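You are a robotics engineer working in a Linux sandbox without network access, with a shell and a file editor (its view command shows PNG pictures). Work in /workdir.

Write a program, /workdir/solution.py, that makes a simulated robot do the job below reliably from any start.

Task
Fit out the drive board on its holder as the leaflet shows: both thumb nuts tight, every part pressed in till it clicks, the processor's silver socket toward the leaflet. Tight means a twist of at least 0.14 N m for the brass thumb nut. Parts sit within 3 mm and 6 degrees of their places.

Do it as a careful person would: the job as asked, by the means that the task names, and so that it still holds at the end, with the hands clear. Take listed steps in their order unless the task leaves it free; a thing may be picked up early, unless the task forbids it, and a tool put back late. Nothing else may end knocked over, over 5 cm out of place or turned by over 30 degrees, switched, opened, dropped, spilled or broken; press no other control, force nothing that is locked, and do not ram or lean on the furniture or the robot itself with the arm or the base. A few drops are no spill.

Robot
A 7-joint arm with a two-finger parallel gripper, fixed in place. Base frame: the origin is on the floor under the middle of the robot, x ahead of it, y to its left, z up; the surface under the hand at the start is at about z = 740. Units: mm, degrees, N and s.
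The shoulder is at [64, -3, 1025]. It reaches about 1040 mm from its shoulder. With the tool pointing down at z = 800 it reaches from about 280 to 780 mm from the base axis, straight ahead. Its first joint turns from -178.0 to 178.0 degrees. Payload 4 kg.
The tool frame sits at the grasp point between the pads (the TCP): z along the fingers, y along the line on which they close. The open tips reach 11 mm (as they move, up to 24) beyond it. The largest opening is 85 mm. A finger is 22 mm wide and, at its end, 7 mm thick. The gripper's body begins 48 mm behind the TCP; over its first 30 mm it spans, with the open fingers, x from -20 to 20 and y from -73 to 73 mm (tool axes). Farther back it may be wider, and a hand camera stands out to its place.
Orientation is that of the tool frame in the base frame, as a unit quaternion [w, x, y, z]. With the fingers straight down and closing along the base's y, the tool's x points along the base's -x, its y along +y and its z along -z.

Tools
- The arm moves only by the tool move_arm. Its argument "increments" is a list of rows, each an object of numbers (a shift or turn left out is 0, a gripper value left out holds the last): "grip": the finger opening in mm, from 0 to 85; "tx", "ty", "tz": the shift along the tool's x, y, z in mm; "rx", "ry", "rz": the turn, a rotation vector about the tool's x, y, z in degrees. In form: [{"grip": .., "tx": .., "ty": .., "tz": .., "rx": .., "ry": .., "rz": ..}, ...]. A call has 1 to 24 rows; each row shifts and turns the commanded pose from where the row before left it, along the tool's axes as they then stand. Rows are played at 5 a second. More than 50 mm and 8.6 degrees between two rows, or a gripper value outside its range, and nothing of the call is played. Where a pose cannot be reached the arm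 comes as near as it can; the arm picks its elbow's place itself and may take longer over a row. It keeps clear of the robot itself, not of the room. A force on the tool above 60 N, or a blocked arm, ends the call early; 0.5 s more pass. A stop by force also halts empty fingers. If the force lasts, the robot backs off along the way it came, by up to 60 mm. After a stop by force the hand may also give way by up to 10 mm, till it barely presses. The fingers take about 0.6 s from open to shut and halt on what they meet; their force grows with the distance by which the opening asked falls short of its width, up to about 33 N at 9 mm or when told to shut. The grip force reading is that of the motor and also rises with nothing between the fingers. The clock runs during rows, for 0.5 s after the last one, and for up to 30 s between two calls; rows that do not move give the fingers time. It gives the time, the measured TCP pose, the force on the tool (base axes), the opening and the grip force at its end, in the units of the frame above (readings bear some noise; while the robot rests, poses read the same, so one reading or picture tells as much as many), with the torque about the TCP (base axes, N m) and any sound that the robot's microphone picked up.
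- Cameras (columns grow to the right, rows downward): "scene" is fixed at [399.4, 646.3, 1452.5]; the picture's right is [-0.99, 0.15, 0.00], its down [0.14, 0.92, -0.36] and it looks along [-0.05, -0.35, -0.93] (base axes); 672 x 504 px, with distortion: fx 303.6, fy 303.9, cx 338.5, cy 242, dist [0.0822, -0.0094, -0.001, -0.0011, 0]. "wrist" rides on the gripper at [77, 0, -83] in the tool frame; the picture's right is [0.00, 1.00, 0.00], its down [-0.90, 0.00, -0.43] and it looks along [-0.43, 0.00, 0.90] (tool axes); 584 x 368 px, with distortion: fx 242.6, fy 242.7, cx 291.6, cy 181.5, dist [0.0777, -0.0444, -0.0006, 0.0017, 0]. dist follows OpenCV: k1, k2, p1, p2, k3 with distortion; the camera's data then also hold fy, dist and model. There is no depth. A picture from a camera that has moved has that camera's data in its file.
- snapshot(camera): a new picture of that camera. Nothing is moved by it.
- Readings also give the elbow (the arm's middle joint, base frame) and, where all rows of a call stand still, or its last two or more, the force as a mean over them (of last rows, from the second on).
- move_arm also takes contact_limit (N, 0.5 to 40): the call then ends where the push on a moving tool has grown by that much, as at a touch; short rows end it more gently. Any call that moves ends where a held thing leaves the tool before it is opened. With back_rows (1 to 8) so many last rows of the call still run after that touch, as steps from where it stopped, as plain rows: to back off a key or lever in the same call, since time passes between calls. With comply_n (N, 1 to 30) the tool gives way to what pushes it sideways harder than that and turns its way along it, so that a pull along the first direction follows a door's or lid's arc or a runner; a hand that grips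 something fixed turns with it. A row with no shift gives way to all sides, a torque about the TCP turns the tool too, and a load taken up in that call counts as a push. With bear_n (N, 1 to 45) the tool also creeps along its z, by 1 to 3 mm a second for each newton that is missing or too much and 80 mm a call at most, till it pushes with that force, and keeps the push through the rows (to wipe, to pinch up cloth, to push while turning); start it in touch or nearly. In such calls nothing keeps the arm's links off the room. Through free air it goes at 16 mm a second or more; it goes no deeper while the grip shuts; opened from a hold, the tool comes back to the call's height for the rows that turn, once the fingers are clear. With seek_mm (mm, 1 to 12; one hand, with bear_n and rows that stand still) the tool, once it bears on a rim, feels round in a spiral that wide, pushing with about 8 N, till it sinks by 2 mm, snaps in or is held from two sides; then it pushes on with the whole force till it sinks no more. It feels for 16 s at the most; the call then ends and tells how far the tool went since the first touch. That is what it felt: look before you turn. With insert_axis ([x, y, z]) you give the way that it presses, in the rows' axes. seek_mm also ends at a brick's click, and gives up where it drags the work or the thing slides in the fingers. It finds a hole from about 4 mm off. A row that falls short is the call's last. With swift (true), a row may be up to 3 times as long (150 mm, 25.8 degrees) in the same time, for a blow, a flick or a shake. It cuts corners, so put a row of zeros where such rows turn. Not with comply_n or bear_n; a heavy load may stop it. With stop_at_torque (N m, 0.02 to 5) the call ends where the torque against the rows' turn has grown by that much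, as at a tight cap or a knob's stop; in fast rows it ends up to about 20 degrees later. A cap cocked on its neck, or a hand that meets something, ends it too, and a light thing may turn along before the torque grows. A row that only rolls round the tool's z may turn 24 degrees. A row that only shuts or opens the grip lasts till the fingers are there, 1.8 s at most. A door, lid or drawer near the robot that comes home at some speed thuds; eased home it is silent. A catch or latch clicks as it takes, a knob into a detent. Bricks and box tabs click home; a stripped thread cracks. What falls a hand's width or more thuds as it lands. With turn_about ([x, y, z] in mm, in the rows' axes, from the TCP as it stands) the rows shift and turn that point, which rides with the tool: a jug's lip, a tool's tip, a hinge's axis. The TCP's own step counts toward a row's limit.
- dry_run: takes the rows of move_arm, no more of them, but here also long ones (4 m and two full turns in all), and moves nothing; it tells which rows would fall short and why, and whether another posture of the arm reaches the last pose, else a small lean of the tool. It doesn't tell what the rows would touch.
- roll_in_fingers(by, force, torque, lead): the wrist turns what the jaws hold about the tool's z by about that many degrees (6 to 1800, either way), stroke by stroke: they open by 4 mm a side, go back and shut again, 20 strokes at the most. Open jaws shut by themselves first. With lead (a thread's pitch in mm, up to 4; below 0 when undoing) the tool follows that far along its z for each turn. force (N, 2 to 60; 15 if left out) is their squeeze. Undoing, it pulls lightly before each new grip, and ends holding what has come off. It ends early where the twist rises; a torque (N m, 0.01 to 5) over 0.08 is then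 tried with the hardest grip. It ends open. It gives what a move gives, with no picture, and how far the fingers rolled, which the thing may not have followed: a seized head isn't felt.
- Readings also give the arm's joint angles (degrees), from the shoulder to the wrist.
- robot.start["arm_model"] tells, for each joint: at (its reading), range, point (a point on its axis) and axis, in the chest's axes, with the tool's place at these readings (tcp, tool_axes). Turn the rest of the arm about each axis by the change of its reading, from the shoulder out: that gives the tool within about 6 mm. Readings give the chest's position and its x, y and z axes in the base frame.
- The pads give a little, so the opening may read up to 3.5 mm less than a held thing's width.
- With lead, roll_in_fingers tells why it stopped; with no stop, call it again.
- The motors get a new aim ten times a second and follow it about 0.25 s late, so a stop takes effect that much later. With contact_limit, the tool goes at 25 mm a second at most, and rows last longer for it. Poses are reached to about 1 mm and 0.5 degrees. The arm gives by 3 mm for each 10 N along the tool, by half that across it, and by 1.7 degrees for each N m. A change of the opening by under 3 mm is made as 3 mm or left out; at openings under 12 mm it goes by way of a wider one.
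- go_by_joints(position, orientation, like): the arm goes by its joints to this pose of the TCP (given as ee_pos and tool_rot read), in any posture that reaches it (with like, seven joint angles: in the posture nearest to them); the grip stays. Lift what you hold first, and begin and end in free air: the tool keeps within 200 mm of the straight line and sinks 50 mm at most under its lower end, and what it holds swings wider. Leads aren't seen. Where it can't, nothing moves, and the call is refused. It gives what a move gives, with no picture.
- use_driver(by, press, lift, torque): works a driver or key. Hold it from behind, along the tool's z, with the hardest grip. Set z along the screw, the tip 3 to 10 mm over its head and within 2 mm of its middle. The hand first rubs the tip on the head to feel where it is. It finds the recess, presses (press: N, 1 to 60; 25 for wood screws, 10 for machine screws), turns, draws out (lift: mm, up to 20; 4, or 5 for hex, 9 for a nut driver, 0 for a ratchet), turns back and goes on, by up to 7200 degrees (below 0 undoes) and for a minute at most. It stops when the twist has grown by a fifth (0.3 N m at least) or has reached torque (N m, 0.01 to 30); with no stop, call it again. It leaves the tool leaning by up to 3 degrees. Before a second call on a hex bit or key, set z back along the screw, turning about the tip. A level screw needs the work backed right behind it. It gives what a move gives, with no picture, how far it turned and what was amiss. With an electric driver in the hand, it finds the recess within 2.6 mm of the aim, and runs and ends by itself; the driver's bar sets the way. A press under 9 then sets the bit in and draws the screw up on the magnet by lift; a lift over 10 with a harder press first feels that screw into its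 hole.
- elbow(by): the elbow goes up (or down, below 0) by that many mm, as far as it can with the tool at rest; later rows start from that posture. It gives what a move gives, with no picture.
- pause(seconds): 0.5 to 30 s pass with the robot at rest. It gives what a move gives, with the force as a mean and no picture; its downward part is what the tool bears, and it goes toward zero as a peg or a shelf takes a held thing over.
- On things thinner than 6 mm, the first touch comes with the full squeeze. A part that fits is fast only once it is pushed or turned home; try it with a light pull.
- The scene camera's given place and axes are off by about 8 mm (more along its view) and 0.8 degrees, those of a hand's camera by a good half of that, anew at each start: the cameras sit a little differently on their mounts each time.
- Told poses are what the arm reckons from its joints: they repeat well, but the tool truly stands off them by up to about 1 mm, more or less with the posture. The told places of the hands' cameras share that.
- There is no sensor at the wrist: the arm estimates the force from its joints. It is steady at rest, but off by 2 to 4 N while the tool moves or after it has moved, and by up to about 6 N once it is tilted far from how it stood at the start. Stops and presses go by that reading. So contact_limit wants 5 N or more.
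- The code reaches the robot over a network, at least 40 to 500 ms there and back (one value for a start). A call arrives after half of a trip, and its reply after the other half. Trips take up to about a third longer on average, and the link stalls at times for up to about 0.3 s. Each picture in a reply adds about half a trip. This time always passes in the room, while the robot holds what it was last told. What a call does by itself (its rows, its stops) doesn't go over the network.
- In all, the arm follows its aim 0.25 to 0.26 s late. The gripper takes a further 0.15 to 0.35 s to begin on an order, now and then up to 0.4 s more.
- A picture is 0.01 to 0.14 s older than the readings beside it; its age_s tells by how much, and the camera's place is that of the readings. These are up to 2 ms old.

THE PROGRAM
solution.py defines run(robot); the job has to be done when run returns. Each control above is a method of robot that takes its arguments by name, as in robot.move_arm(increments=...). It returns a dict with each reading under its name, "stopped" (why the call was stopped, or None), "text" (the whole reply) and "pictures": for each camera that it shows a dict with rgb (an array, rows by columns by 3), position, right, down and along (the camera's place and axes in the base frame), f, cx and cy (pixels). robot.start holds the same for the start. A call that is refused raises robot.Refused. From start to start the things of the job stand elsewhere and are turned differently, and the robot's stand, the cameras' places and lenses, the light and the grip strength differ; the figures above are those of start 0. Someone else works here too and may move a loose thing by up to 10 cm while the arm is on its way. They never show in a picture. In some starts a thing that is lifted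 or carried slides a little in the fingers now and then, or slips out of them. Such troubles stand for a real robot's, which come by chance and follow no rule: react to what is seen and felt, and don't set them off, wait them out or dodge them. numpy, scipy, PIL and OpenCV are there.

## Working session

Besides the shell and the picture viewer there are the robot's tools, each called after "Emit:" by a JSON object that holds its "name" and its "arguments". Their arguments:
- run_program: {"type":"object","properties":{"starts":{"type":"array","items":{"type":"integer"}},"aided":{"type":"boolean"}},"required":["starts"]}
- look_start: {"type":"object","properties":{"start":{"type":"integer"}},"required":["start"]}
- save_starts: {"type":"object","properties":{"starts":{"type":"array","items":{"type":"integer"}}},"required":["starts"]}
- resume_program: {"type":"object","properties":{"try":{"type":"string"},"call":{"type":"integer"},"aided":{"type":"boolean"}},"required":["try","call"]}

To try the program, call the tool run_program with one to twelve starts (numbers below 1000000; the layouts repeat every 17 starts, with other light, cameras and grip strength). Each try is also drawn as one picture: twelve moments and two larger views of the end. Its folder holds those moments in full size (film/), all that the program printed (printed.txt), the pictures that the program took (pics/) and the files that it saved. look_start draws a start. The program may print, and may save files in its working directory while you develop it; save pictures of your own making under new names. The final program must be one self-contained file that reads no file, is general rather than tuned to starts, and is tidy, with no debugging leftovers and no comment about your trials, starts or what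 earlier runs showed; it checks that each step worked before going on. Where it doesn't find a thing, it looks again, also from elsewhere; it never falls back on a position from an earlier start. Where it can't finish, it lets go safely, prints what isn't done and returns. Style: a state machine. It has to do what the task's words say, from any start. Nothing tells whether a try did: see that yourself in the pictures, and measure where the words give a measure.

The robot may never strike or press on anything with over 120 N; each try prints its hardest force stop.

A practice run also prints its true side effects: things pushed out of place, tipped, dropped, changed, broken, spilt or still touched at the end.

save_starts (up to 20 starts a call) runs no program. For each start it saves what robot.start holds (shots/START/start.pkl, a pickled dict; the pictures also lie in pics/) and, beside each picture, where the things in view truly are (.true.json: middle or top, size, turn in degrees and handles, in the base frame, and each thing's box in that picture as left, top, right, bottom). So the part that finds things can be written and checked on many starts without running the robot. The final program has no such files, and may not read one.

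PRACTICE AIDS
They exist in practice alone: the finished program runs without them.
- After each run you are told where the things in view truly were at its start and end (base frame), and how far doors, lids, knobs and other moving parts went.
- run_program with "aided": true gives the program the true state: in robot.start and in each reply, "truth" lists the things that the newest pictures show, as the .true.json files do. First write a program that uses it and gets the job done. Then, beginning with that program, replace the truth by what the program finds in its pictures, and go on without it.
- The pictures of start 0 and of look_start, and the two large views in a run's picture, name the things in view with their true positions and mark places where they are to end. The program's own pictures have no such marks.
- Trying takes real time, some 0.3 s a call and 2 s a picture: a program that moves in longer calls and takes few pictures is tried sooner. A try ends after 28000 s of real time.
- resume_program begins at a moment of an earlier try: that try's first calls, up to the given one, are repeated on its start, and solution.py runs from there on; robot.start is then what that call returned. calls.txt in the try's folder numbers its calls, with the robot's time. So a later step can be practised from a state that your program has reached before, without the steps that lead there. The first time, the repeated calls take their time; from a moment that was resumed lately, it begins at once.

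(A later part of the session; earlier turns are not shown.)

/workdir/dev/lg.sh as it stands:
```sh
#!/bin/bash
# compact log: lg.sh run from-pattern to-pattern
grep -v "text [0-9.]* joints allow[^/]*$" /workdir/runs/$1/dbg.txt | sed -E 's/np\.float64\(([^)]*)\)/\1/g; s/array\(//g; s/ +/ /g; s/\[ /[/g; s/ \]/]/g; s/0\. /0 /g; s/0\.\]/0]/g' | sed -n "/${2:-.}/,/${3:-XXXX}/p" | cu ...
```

Emit:
{"name": "run_program", "arguments": {"starts": [54,56,60,65,51,53,58,63], "aided": true}}

```text
start 54: the program ran to its end; ended at 1384 s after 608 calls; force stops 0; side effects: none; picture: runs/042_start54/film.png
truly, at the start (base frame, mm): green drive board middle [738.0, 369.0, 754.0], turned 51.0 degrees; brass thumb nut middle [829.0, -62.0, 747.0], turned 134.0 degrees; brass thumb nut middle [510.0, 157.0, 747.0], turned -115.0 degrees; blue processor module middle [505.0, 22.0, 747.0], turned -99.0 degrees; red motor driver middle [760.0, -39.0, 747.0], turned 106.0 degrees; purple motor driver middle [755.0, 228.0, 747.0], turned 111.0 degrees; white motor driver middle [577.0, -73.0, 747.0], turned 154.0 degrees; orange relay middle [651.0, -112.0, 748.0], turned -95.0 degrees; round buzzer middle [540.0, 108.0, 749.0], turned 31.0 degrees; yellow fuse middle [771.0, 133.0, 742.0], turned 108.0 degrees; green terminal block middle [604.0, -159.0, 746.0], turned 103.0 degrees; green terminal block middle [519.0, -124.0, 746.0], turned 54.0 degrees; grey speed knob middle [465.0, -54.0, 748.0], turned 88.0 degrees
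truly, at the end (base frame, mm): green drive board middle [669.0, 96.0, 772.0], turned -90.0 degrees; brass thumb nut middle [829.0, -62.0, 747.0], turned 134.0 degrees; brass thumb nut middle [510.0, 157.0, 747.0], turned -115.0 degrees; blue processor module middle [505.0, 22.0, 747.0], turned -99.0 degrees; red motor driver middle [599.0, 253.0, 750.0], turned -121.0 degrees; purple motor driver middle [755.0, 228.0, 747.0], turned 111.0 degrees; white motor driver middle [577.0, -73.0, 747.0], turned 154.0 degrees; orange relay middle [651.0, -112.0, 748.0], turned -95.0 degrees; round buzzer middle [532.0, 173.0, 749.0], turned 95.0 degrees; yellow fuse middle [771.0, 133.0, 742.0], turned 108.0 degrees; green terminal block middle [625.0, 128.0, 773.0], turned 90.0 degrees; green terminal block middle [519.0, -124.0, 746.0], turned 54.0 degrees; grey speed knob middle [627.0, 54.0, 775.0], turned 178.0 degrees
truly, parts that move: flat brown box lid flap turns from 90 (shut) to 0 (open) degrees: 0 at the start, 0 to 0 on the way, 0 at the end; flat brown box right lid wing turns from 90 (shut) to 0 (open) degrees: 0 at the start, 0 to 0 on the way, 0 at the end; flat brown box lid turns from 90 (shut) to 0 (open) degrees: 0 at the start, 0 to 0 on the way, 0 at the end
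Giving up: the first thumb nut does not get tight
Giving up: the buzzer is not to be seen
All steps are done.

start 56: the program ran to its end; ended at 744 s after 268 calls; force stops 0; side effects: none; picture: runs/042_start56/film.png
truly, at the start (base frame, mm): green drive board middle [752.0, 486.0, 754.0], turned 30.0 degrees; brass thumb nut middle [462.0, 184.0, 747.0], turned 46.0 degrees; brass thumb nut middle [550.0, 116.0, 747.0], turned -68.0 degrees; blue processor module middle [475.0, 128.0, 747.0], turned -20.0 degrees; red motor driver middle [720.0, 248.0, 747.0], turned 178.0 degrees; purple motor driver middle [646.0, 11.0, 747.0], turned 152.0 degrees; white motor driver middle [514.0, 379.0, 747.0], turned 166.0 degrees; orange relay middle [519.0, 243.0, 748.0], turned 46.0 degrees; round buzzer middle [524.0, 66.0, 749.0], turned 73.0 degrees; yellow fuse middle [744.0, -34.0, 742.0], turned -166.0 degrees; green terminal block middle [745.0, 111.0, 746.0], turned 100.0 degrees; green terminal block middle [595.0, 66.0, 746.0], turned 34.0 degrees; grey speed knob middle [684.0, 74.0, 748.0], turned -32.0 degrees; small gripper middle [565.0, -105.0, 801.0], turned -90.0 degrees; wooden gripper stand middle [565.0, -105.0, 786.0], turned -90.0 degrees; wrist servo middle [554.0, -195.0, 772.0], turned -90.0 degrees
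truly, at the end (base frame, mm): green drive board middle [619.0, 245.0, 772.0], turned -90.0 degrees; brass thumb nut middle [569.0, 321.0, 767.0], turned 58.0 degrees; brass thumb nut middle [512.0, 136.0, 747.0], turned -70.0 degrees; blue processor module middle [475.0, 128.0, 747.0], turned -20.0 degrees; red motor driver middle [720.0, 248.0, 747.0], turned 178.0 degrees; purple motor driver middle [646.0, 11.0, 747.0], turned 152.0 degrees; white motor driver middle [514.0, 379.0, 747.0], turned 166.0 degrees; orange relay middle [519.0, 243.0, 748.0], turned 46.0 degrees; round buzzer middle [619.0, 275.0, 771.0], turned 88.0 degrees; yellow fuse middle [744.0, -34.0, 742.0], turned -166.0 degrees; green terminal block middle [575.0, 277.0, 773.0], turned 90.0 degrees; green terminal block middle [595.0, 66.0, 746.0], turned 34.0 degrees; grey speed knob middle [577.0, 203.0, 775.0], turned -77.0 degrees
All steps are done.

start 60: the program ran to its end; ended at 740 s after 298 calls; force stops 0; side effects: none; picture: runs/042_start60/film.png
truly, at the start (base frame, mm): green drive board middle [555.0, 431.0, 754.0], turned 162.0 degrees; brass thumb nut middle [439.0, 23.0, 747.0], turned -42.0 degrees; brass thumb nut middle [748.0, 203.0, 747.0], turned -116.0 degrees; blue processor module middle [592.0, 23.0, 747.0], turned -96.0 degrees; red motor driver middle [494.0, -12.0, 747.0], turned 96.0 degrees; purple motor driver middle [727.0, -79.0, 747.0], turned 63.0 degrees; white motor driver middle [500.0, 177.0, 747.0], turned 145.0 degrees; orange relay middle [439.0, 252.0, 748.0], turned -156.0 degrees; round buzzer middle [692.0, 41.0, 749.0], turned 11.0 degrees; yellow fuse middle [635.0, -50.0, 742.0], turned 175.0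 degrees; green terminal block middle [770.0, 66.0, 746.0], turned -25.0 degrees; green terminal block middle [507.0, 59.0, 746.0], turned -169.0 degrees; grey speed knob middle [774.0, 362.0, 748.0], turned -151.0 degrees; small gripper middle [565.0, -155.0, 801.0], turned -90.0 degrees; wooden gripper stand middle [565.0, -155.0, 786.0], turned -90.0 degrees; wrist servo middle [554.0, -245.0, 772.0], turned -90.0 degrees
truly, at the end (base frame, mm): green drive board middle [619.0, 195.0, 772.0], turned -90.0 degrees; brass thumb nut middle [439.0, 23.0, 747.0], turned -42.0 degrees; brass thumb nut middle [569.0, 271.0, 767.0], turned 152.0 degrees; blue processor module middle [592.0, 23.0, 747.0], turned -96.0 degrees; red motor driver middle [494.0, -12.0, 747.0], turned 96.0 degrees; purple motor driver middle [727.0, -79.0, 747.0], turned 63.0 degrees; white motor driver middle [500.0, 177.0, 747.0], turned 145.0 degrees; orange relay middle [439.0, 252.0, 748.0], turned -156.0 degrees; round buzzer middle [619.0, 225.0, 771.0], turned -89.0 degrees; yellow fuse middle [635.0, -50.0, 742.0], turned 175.0 degrees; green terminal block middle [770.0, 66.0, 746.0], turned -25.0 degrees; green terminal block middle [575.0, 227.0, 773.0], turned -90.0 degrees; grey speed knob middle [577.0, 153.0, 775.0], turned 89.0 degrees
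truly, parts that move: flat brown box lid flap turns from 90 (shut) to 0 (open) degrees: 0 at the start, 0 to 0 on the way, 0 at the end
All steps are done.

start 65: the program ran to its end; ended at 311 s after 162 calls; force stops 0; side effects: none; picture: runs/042_start65/film.png
truly, at the start (base frame, mm): green drive board middle [570.0, 390.0, 754.0], turned 0.0 degrees; brass thumb nut middle [735.0, 327.0, 747.0], turned 7.0 degrees; brass thumb nut middle [649.0, 483.0, 747.0], turned 101.0 degrees; blue processor module middle [510.0, -84.0, 747.0], turned -26.0 degrees; red motor driver middle [673.0, 178.0, 747.0], turned 107.0 degrees; purple motor driver middle [400.0, 112.0, 747.0], turned 152.0 degrees; white motor driver middle [361.0, 161.0, 747.0], turned -164.0 degrees; orange relay middle [716.0, -48.0, 748.0], turned 175.0 degrees; round buzzer middle [556.0, 305.0, 749.0], turned 24.0 degrees; yellow fuse middle [442.0, 241.0, 742.0], turned -61.0 degrees; green terminal block middle [732.0, 239.0, 746.0], turned 71.0 degrees; green terminal block middle [522.0, 35.0, 746.0], turned -43.0 degrees; grey speed knob middle [636.0, 40.0, 748.0], turned -98.0 degrees
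truly, at the end (base frame, mm): green drive board middle [572.0, 259.0, 778.0], turned -62.0 degrees; brass thumb nut middle [735.0, 327.0, 747.0], turned 7.0 degrees; brass thumb nut middle [649.0, 483.0, 747.0], turned 101.0 degrees; blue processor module middle [510.0, -84.0, 747.0], turned -26.0 degrees; red motor driver middle [673.0, 178.0, 747.0], turned 107.0 degrees; purple motor driver middle [400.0, 112.0, 747.0], turned 152.0 degrees; white motor driver middle [361.0, 161.0, 747.0], turned -164.0 degrees; orange relay middle [716.0, -48.0, 748.0], turned 175.0 degrees; yellow fuse middle [442.0, 241.0, 742.0], turned -61.0 degrees; green terminal block middle [732.0, 239.0, 746.0], turned 71.0 degrees; green terminal block middle [522.0, 35.0, 746.0], turned -43.0 degrees; grey speed knob middle [636.0, 40.0, 748.0], turned -98.0 degrees; grey fuse stand middle [690.0, 120.0, 744.0], turned -90.0 degrees; board leaflet middle [876.0, 219.0, 873.0], turned -89.0 degrees
truly, parts that move: flat brown box lid flap turns from 90 (shut) to 0 (open) degrees: 0 at the start, 0 to 0 on the way, 0 at the end
Giving up: the board is not to be seen
CRASH

start 51: the program ran to its end; ended at 779 s after 279 calls; force stops 0; side effects: none; picture: runs/042_start51/film.png
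truly, at the start (base frame, mm): green drive board middle [566.0, 505.0, 754.0], turned -119.0 degrees; brass thumb nut middle [700.0, 376.0, 747.0], turned 135.0 degrees; brass thumb nut middle [422.0, 102.0, 747.0], turned -146.0 degrees; blue processor module middle [446.0, 322.0, 747.0], turned -7.0 degrees; red motor driver middle [600.0, -82.0, 747.0], turned 89.0 degrees; purple motor driver middle [343.0, 4.0, 747.0], turned 10.0 degrees; white motor driver middle [767.0, -50.0, 747.0], turned 148.0 degrees; orange relay middle [435.0, 178.0, 748.0], turned 92.0 degrees; round buzzer middle [645.0, 256.0, 749.0], turned 141.0 degrees; yellow fuse middle [604.0, 44.0, 742.0], turned 67.0 degrees; green terminal block middle [579.0, 333.0, 746.0], turned -114.0 degrees; green terminal block middle [521.0, 21.0, 746.0], turned 51.0 degrees; grey speed knob middle [639.0, -82.0, 748.0], turned 28.0 degrees; small gripper middle [515.0, -155.0, 801.0], turned -90.0 degrees; wooden gripper stand middle [515.0, -155.0, 786.0], turned -90.0 degrees; grey fuse stand middle [690.0, 120.0, 744.0], turned -90.0 degrees
truly, at the end (base frame, mm): green drive board middle [569.0, 196.0, 772.0], turned -90.0 degrees; brass thumb nut middle [519.0, 271.0, 767.0], turned 138.0 degrees; brass thumb nut middle [422.0, 102.0, 747.0], turned -146.0 degrees; blue processor module middle [446.0, 322.0, 747.0], turned -7.0 degrees; red motor driver middle [600.0, -82.0, 747.0], turned 89.0 degrees; purple motor driver middle [343.0, 4.0, 747.0], turned 10.0 degrees; white motor driver middle [767.0, -50.0, 747.0], turned 148.0 degrees; orange relay middle [435.0, 178.0, 748.0], turned 92.0 degrees; round buzzer middle [569.0, 226.0, 771.0], turned 90.0 degrees; yellow fuse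 middle [604.0, 44.0, 742.0], turned 67.0 degrees; green terminal block middle [525.0, 228.0, 773.0], turned 91.0 degrees; green terminal block middle [521.0, 21.0, 746.0], turned 51.0 degrees; grey speed knob middle [527.0, 154.0, 775.0], turned -77.0 degrees; grey fuse stand middle [690.0, 120.0, 744.0], turned -90.0 degrees
truly, parts that move: flat brown box lid flap turns from 90 (shut) to 0 (open) degrees: 0 at the start, 0 to 0 on the way, 0 at the end
All steps are done.

start 53: the program ran to its end; ended at 827 s after 280 calls; force stops 0; side effects: none; picture: runs/042_start53/film.png
truly, at the start (base frame, mm): green drive board middle [533.0, 477.0, 754.0], turned 106.0 degrees; brass thumb nut middle [504.0, 206.0, 747.0], turned -150.0 degrees; brass thumb nut middle [647.0, 382.0, 747.0], turned -108.0 degrees; blue processor module middle [542.0, 44.0, 747.0], turned 89.0 degrees; red motor driver middle [715.0, 171.0, 747.0], turned 86.0 degrees; purple motor driver middle [749.0, 12.0, 747.0], turned -121.0 degrees; white motor driver middle [506.0, 282.0, 747.0], turned -129.0 degrees; orange relay middle [418.0, 16.0, 748.0], turned -49.0 degrees; round buzzer middle [390.0, 207.0, 749.0], turned -133.0 degrees; yellow fuse middle [607.0, -90.0, 742.0], turned 59.0 degrees; green terminal block middle [589.0, -35.0, 746.0], turned 101.0 degrees; green terminal block middle [762.0, 206.0, 746.0], turned 147.0 degrees; grey speed knob middle [796.0, 354.0, 748.0], turned -119.0 degrees
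truly, at the end (base frame, mm): green drive board middle [619.0, 196.0, 772.0], turned -90.0 degrees; brass thumb nut middle [504.0, 206.0, 747.0], turned -150.0 degrees; brass thumb nut middle [569.0, 271.0, 767.0], turned 145.0 degrees; blue processor module middle [542.0, 44.0, 747.0], turned 89.0 degrees; red motor driver middle [716.0, 229.0, 747.0], turned 110.0 degrees; purple motor driver middle [749.0, 12.0, 747.0], turned -121.0 degrees; white motor driver middle [506.0, 282.0, 747.0], turned -129.0 degrees; orange relay middle [418.0, 16.0, 748.0], turned -49.0 degrees; round buzzer middle [619.0, 226.0, 771.0], turned 92.0 degrees; yellow fuse middle [607.0, -90.0, 742.0], turned 59.0 degrees; green terminal block middle [589.0, -35.0, 746.0], turned 101.0 degrees; green terminal block middle [575.0, 228.0, 773.0], turned 90.0 degrees; grey speed knob middle [577.0, 154.0, 775.0], turned -81.0 degrees
truly, parts that move: flat brown box lid flap turns from 90 (shut) to 0 (open) degrees: 0 at the start, 0 to 0 on the way, 0 at the end
All steps are done.

start 58: the program ran to its end; ended at 763 s after 283 calls; force stops 0; side effects: none; picture: runs/042_start58/film.png
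truly, at the start (base frame, mm): green drive board middle [530.0, 345.0, 754.0], turned -40.0 degrees; brass thumb nut middle [672.0, 322.0, 747.0], turned -98.0 degrees; brass thumb nut middle [648.0, -93.0, 747.0], turned -34.0 degrees; blue processor module middle [476.0, -54.0, 747.0], turned -1.0 degrees; red motor driver middle [526.0, -50.0, 747.0], turned -11.0 degrees; purple motor driver middle [409.0, 90.0, 747.0], turned 67.0 degrees; white motor driver middle [359.0, -96.0, 747.0], turned -120.0 degrees; orange relay middle [677.0, 82.0, 748.0], turned -124.0 degrees; round buzzer middle [562.0, -190.0, 749.0], turned -167.0 degrees; yellow fuse middle [603.0, -173.0, 742.0], turned -145.0 degrees; green terminal block middle [741.0, -88.0, 746.0], turned 56.0 degrees; green terminal block middle [367.0, -26.0, 746.0], turned 51.0 degrees; grey speed knob middle [418.0, 142.0, 748.0], turned 65.0 degrees; grey fuse stand middle [690.0, 20.0, 744.0], turned -90.0 degrees
truly, at the end (base frame, mm): green drive board middle [569.0, 96.0, 772.0], turned -90.0 degrees; brass thumb nut middle [672.0, 322.0, 747.0], turned -98.0 degrees; brass thumb nut middle [519.0, 171.0, 767.0], turned -139.0 degrees; blue processor module middle [476.0, -54.0, 747.0], turned -1.0 degrees; red motor driver middle [526.0, -50.0, 747.0], turned -11.0 degrees; purple motor driver middle [409.0, 90.0, 747.0], turned 67.0 degrees; white motor driver middle [359.0, -96.0, 747.0], turned -120.0 degrees; orange relay middle [677.0, 82.0, 748.0], turned -124.0 degrees; round buzzer middle [569.0, 126.0, 771.0], turned 92.0 degrees; yellow fuse middle [603.0, -173.0, 742.0], turned -145.0 degrees; green terminal block middle [741.0, -88.0, 746.0], turned 56.0 degrees; green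 terminal block middle [525.0, 128.0, 773.0], turned 90.0 degrees; grey speed knob middle [527.0, 54.0, 775.0], turned 110.0 degrees
truly, parts that move: flat brown box lid flap turns from 90 (shut) to 0 (open) degrees: 0 at the start, 0 to 0 on the way, 0 at the end; flat brown box right lid wing turns from 90 (shut) to 0 (open) degrees: 0 at the start, 0 to 0 on the way, 0 at the end; flat brown box lid turns from 90 (shut) to 0 (open) degrees: 0 at the start, 0 to 0 on the way, 0 at the end; flat brown box left lid wing turns from 90 (shut) to 0 (open) degrees: 0 at the start, 0 to 0 on the way, 0 at the end
All steps are done.

start 63: the program ran to its end; ended at 700 s after 279 calls; force stops 0; side effects: none; picture: runs/042_start63/film.png
truly, at the start (base frame, mm): green drive board middle [535.0, 454.0, 754.0], turned -149.0 degrees; brass thumb nut middle [728.0, 368.0, 747.0], turned -94.0 degrees; brass thumb nut middle [494.0, 270.0, 747.0], turned -54.0 degrees; blue processor module middle [443.0, 186.0, 747.0], turned 54.0 degrees; red motor driver middle [661.0, 7.0, 747.0], turned 168.0 degrees; purple motor driver middle [510.0, 146.0, 747.0], turned 139.0 degrees; white motor driver middle [719.0, 274.0, 747.0], turned 155.0 degrees; orange relay middle [543.0, 10.0, 748.0], turned 15.0 degrees; round buzzer middle [724.0, 225.0, 749.0], turned 37.0 degrees; yellow fuse middle [784.0, 302.0, 742.0], turned 147.0 degrees; green terminal block middle [632.0, 68.0, 746.0], turned -98.0 degrees; green terminal block middle [705.0, 70.0, 746.0], turned 176.0 degrees; grey speed knob middle [460.0, -29.0, 748.0], turned -110.0 degrees
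truly, at the end (base frame, mm): green drive board middle [619.0, 195.0, 772.0], turned -90.0 degrees; brass thumb nut middle [569.0, 271.0, 767.0], turned 54.0 degrees; brass thumb nut middle [494.0, 270.0, 747.0], turned -54.0 degrees; blue processor module middle [443.0, 186.0, 747.0], turned 54.0 degrees; red motor driver middle [661.0, 7.0, 747.0], turned 168.0 degrees; purple motor driver middle [510.0, 146.0, 747.0], turned 139.0 degrees; white motor driver middle [719.0, 274.0, 747.0], turned 155.0 degrees; orange relay middle [543.0, 10.0, 748.0], turned 15.0 degrees; round buzzer middle [619.0, 225.0, 771.0], turned -88.0 degrees; green terminal block middle [575.0, 227.0, 773.0], turned 91.0 degrees; green terminal block middle [705.0, 70.0, 746.0], turned 176.0 degrees; grey speed knob middle [577.0, 153.0, 775.0], turned 85.0 degrees
truly, parts that move: flat brown box lid flap turns from 90 (shut) to 0 (open) degrees: 0 at the start, 0 to 0 on the way, 0 at the end
All steps are done.
```

```bash
cd /workdir/dev; W=140 ./lg.sh 042_start54 "Fitted: board" "Giving up: the buzz" | cut -c1-140 | awk 'NR<48 || /Giving|plan|Interr/' | head -70
```

```text
Fitted: board
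 v28 want thumb nut at [760.41 -37.47]: ('thumb nut', 0.68, 'up', [0., 0., 1.])) 2 2.3s
[173] plan first thumb nut: FIT c-3 w21 lean -0>-0 from [760.49 -37.73] to [617.92 173.09]
 v29 refit ([0.07, -0.52, 0 , 0 , 0 , 0]), 'err [-68.44 23.74 0.03] yaw 134.0 tilt 0') flaw 0.64
 v30 slide 0.5 tilt -2
 gripped 21.6 25 [0.55 -0 -1. 0 -0.11 0]
 v31 slide 0.5 tilt 7
 v31 align share 0.67 [-0.05 0.01 -0.12 0 0.01 0.05] 21.6 err [87.61 55.48 62.39] yaw -115.0 tilt 0
 insert 5 0 at [-1.1 -0 9.1] F [0.3 0.2 0.1] w 21.6
 insert 5 2 at [-1.3 0.9 9.] F [-0.4 0.8 2.1] w 21.6
 insert 7 2.5 at [-0.7 1.1 8.8] F [-0.4 0.9 3.7] w 21.6
 insert 9 3.5 at [-0.9 1.6 8.9] F [-0.3 0.5 7.6] w 21.6
 insert 11 3.5 at [-0.6 1.4 8.8] F [1.3 0.8 8.5] w 21.6
 insert 13 3 at [-0.3 1.6 8.7] F [1.6 0.9 8.2] w 21.6
 insert 15 2.5 at [-0.1 1.7 8.6] F [0.7 0.8 10.6] w 21.6
 tighten 6 0 at [0.2 1.7 8.5] F [-1.3 0.7 9.4] w 21.6
 roll (720, 15, 0.25) 611.0 False [68.5, -175.1] 
 roll (720, 15, 0.25) 250.0 False it turns too hard, or the stro [25.6, -31.2] 
 roll (720, 15, 0.25) 720.0 False [29.9, -105.0] 
 roll (140, 60, 0.25) 140.0 False [20.1, -71.3] []
 roll (45, 60, 0.15) 45.0 False [-3.9, 7.4] []
 roll (140, 60, 0.25) 140.0 False [19.6, -71.8] []
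 roll (45, 60, 0.15) 45.0 False [-4.1, 7.1] []
 roll (140, 60, 0.25) 140.0 False [19.3, -71.7] []
 roll (45, 60, 0.15) 45.0 False [-4.4, 7.0] []
 roll (140, 60, 0.25) 140.0 False [19.0, -71.8] []
 roll (45, 60, 0.15) 45.0 False [-4.7, 7.2] []
 roll (140, 60, 0.25) 140.0 False [19.0, -72.1] []
 roll (45, 60, 0.15) 45.0 False [-4.8, 7.0] []
 roll (140, 60, 0.25) 140.0 False [18.9, -72.2] []
 roll (45, 60, 0.15) 45.0 False [-4.8, 6.9] []
 roll (140, 60, 0.25) 140.0 False [18.9, -72.3] []
 roll (45, 60, 0.15) 45.0 False [-5.1, 6.8] []
 roll (140, 60, 0.25) 140.0 False [19.0, -72.5] []
 roll (45, 60, 0.15) 45.0 False [-5.1, 7.2] []
Giving up: the first thumb nut does not get tight
Fitted: first thumb nut
 v32 want buzzer at [540.47 110.56]: ('buzzer', 0.03, 'up', [0., 0., 1.])) 1 1.6s
[665] plan buzzer: put c7 w16.8 lean 30>30 from [540.28 110.61] to [540 100]
 v34 refit ([0.04, -0.04, 0 , 0 , 0 , 0]), 'err [0.31 2.58 0.01] yaw 31.0 tilt 0') flaw 0.09
 gripped 16.8 18 [0 -0.41 -0.03 0.1 0 0]
 pins 26 0.88 err -5
 text 685.8 stopped in row 9: the held thing left the tool; the commanded pose is now the measured one
Interrupted: stopped in row 9: the held thing left the tool; the commanded pose is now the measured one
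[686 v36] recover buzzer
 v39 want buzzer at [502.07 112.43]: ('buzzer', 0.09, 'up', [-1., 0., 0])) 1 1.6s
[710] plan buzzer: put c6 w16.8 lean -0>-0 from [496.62 111.86] to [538.08 102.32]
[733] plan buzzer: put c8 w16.8 lean -46>44 from [540.13 104.55] to [540 100]
[766] plan buzzer: put c7 w16.8 lean 30>30 from [539.81 100.31] to [540 100]
[791] plan buzzer: FIT c-1 w17 lean -0>0 from [540 100] to [668.99 127.23]
Interrupted: stopped in row 10: the held thing left the tool; the commanded pose is now the measured one
Giving up: the buzzer is not to be seen
```

```bash
cd /workdir/dev; for s in 54 56 60 51 53 58 63; do echo == $s; W=120 ./lg.sh 042_start$s | grep -E "pins|windows"; W=100 ./lg.sh 042_start$s "plan knob: FIT" | grep -E "align|insert|push|heard" | sed -E 's/.*(yaw [-0-9.]*).*/\1/; s/ at \[[^ ]* [^ ]* ([^]]*)\].*/=\1/; s/ insert //; s/ push /P/' | tr '\n' '|'; echo; done;  for s in 56 60 51 53 58 63; do echo == $s; W=120 ./lg.sh 042_start$s | grep -E "roll"; done
```

```text
== 54
 pins 26 0.88 err -5
 pins 114 0.95 err -4
 windows [0.1, 0.13] (-36, 'err [0.94 3.19 0] yaw 144.0 tilt 0') -36
yaw -123.0|5 0=8.2|5 2=8.1|7 2.5=8.|9 3.5=7.9|5 0=8.5|5 2=8.4|7 2.5=8.3|9 3.5=8.|5 0=7.7|5 2=7.5|7 2.5=5.7|P13 0=3.|P16 1.5=-0.2| heard snap 1374.8|P19 1.5=-1.5|P22 0=-1.6|
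== 56
 pins 76 0.96 err 3
 windows [0.07, 0.11] (-132, 'err [-1.09 -0.23 0] yaw 48.0 tilt 0') -132
yaw 13.0|5 0=7.7|5 2=7.7|7 2.5=7.7|9 3.5=7.7|5 0=7.9|5 2=7.8|7 2.5=7.7|9 3.5=7.6|5 0=8.2|5 2=8.1|7 2.5=8.|9 3.5=7.7|5 0=6.9|5 2=4.2|P13 0=-0.3| heard snap 735.0|P16 1.5=-1.2|P19 0=-1.2|
== 60
 pins 10 0.97 err -1
 windows [0.07, 0.1] (-180, 'err [-1.06 -0.24 0] yaw -180.0 tilt 0') 0
yaw 149.0|5 0=7.8|5 2=7.7|7 2.5=7.5|9 3.5=7.5|5 0=7.5|5 2=7.3|7 2.5=7.2|9 3.5=7.1|5 0=5.8|5 2=4.1|P13 0=-0.1| heard snap 732.1|P16 1.5=-1.6|P19 0=-1.6|
== 51
 pins 138 0.9 err -3
 windows [0.06, 0.08] (23, 'err [0.52 1.76 0] yaw -156.0 tilt 0') 24
yaw 14.0|5 0=7.6|5 2=7.2|7 2.5=7.1|9 3.5=7.|5 0=7.5|5 2=7.4|7 2.5=7.3|9 3.5=7.2|5 0=8.|5 2=7.8|7 2.5=7.2|9 3.5=7.|5 0=6.8|5 2=5.2|P13 0=2.1|P16 1.5=-0.7| heard snap 767.1|P19 1.5=-1.6|P22 0=-1.6|
== 53
 pins 44 0.95 err -1
 windows [0.12, 0.12] (36, 'err [0.17 0.48 0] yaw -144.0 tilt 0') 36
yaw -81.0|5 0=7.4|5 2=5.6|P13 0=0.5| heard snap 817.4|P16 1.5=-0.8|P19 0=-0.8|
== 58
 pins 10 0.97 err -3
 windows [0.1, 0.13] (144, 'err [-1.32 0.66 0] yaw -36.0 tilt 0') 144
yaw 110.0|5 0=7.5|5 2=7.2|7 2.5=7.1|9 3.5=5.|P13 0=4.|P16 1.5=0.3| heard snap 754.4|P19 1.5=-1.2|P22 0=-1.2|
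== 63
 pins 36 0.83 err -1
 windows [0.1, 0.14] (-132, 'err [-0.96 -0.48 0] yaw 48.0 tilt 0') -132
yaw 55.0|5 0=7.9|5 2=7.7|7 2.5=7.6|9 3.5=7.5|5 0=5.3|P13 0=0.1| heard snap 692.4|P16 1.5=-1.4|P19 0=-1.4|
== 56
 roll (720, 15, 0.25) 720.0 False [23.1, -110.0] 
 roll (720, 15, 0.25) 720.0 False [24.1, -110.5] 
 roll (720, 15, 0.25) 720.0 False [23.9, -110.3] 
 roll (140, 60, 0.25) 37.0 True [-18.2, 36.8] [(767.0, 42.0)]
 roll (45, 60, 0.15) 1.0 True [-19.5, 41.9] [(767.0, 42.0)]
== 60
 roll (720, 15, 0.25) 720.0 False [25.7, -107.8] 
 roll (720, 15, 0.25) 720.0 False [25.0, -107.6] 
 roll (720, 15, 0.25) 720.0 False [25.2, -108.3] 
 roll (140, 60, 0.25) 12.0 True [-13.2, 19.7] [(767.0, 152.0)]
 roll (45, 60, 0.15) 1.0 True [-19.4, 40.8] [(767.0, 152.0)]
== 51
 roll (720, 15, 0.25) 720.0 False [26.3, -105.1] 
 roll (720, 15, 0.25) 720.0 False [26.4, -104.3] 
 roll (720, 15, 0.25) 720.0 False [26.3, -104.3] 
 roll (140, 60, 0.25) 12.0 True [-13.6, 17.2] [(767.0, 149.0)]
 roll (45, 60, 0.15) 1.0 True [-20.2, 37.2] [(767.0, 149.0)]
== 53
 roll (720, 15, 0.25) 720.0 False [30.1, -104.5] 
 roll (720, 15, 0.25) 720.0 False [26.5, -106.8] 
 roll (720, 15, 0.25) 720.0 False [25.5, -107.1] 
 roll (140, 60, 0.25) 140.0 False [15.6, -73.9] [(767.0, 145.0)]
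 roll (45, 60, 0.15) 2.0 True [-17.2, 34.6] [(767.0, 145.0)]
== 58
 roll (720, 15, 0.25) 720.0 False [33.2, -97.2] 
 roll (720, 15, 0.25) 720.0 False [30.8, -100.0] 
 roll (720, 15, 0.25) 720.0 False [29.7, -99.8] 
 roll (140, 60, 0.25) 31.0 True [-14.4, 27.0] [(767.0, -139.0)]
 roll (45, 60, 0.15) 0.0 True [-18.3, 38.3] [(767.0, -139.0)]
== 63
 roll (720, 15, 0.25) 720.0 False [29.7, -104.9] 
 roll (720, 15, 0.25) 720.0 False [26.7, -107.0] 
 roll (720, 15, 0.25) 720.0 False [25.2, -107.3] 
 roll (140, 60, 0.25) 55.0 True [-12.1, 16.8] [(767.0, 56.0)]
 roll (45, 60, 0.15) 8.0 True [-17.3, 34.5] [(767.0, 56.0)]
```

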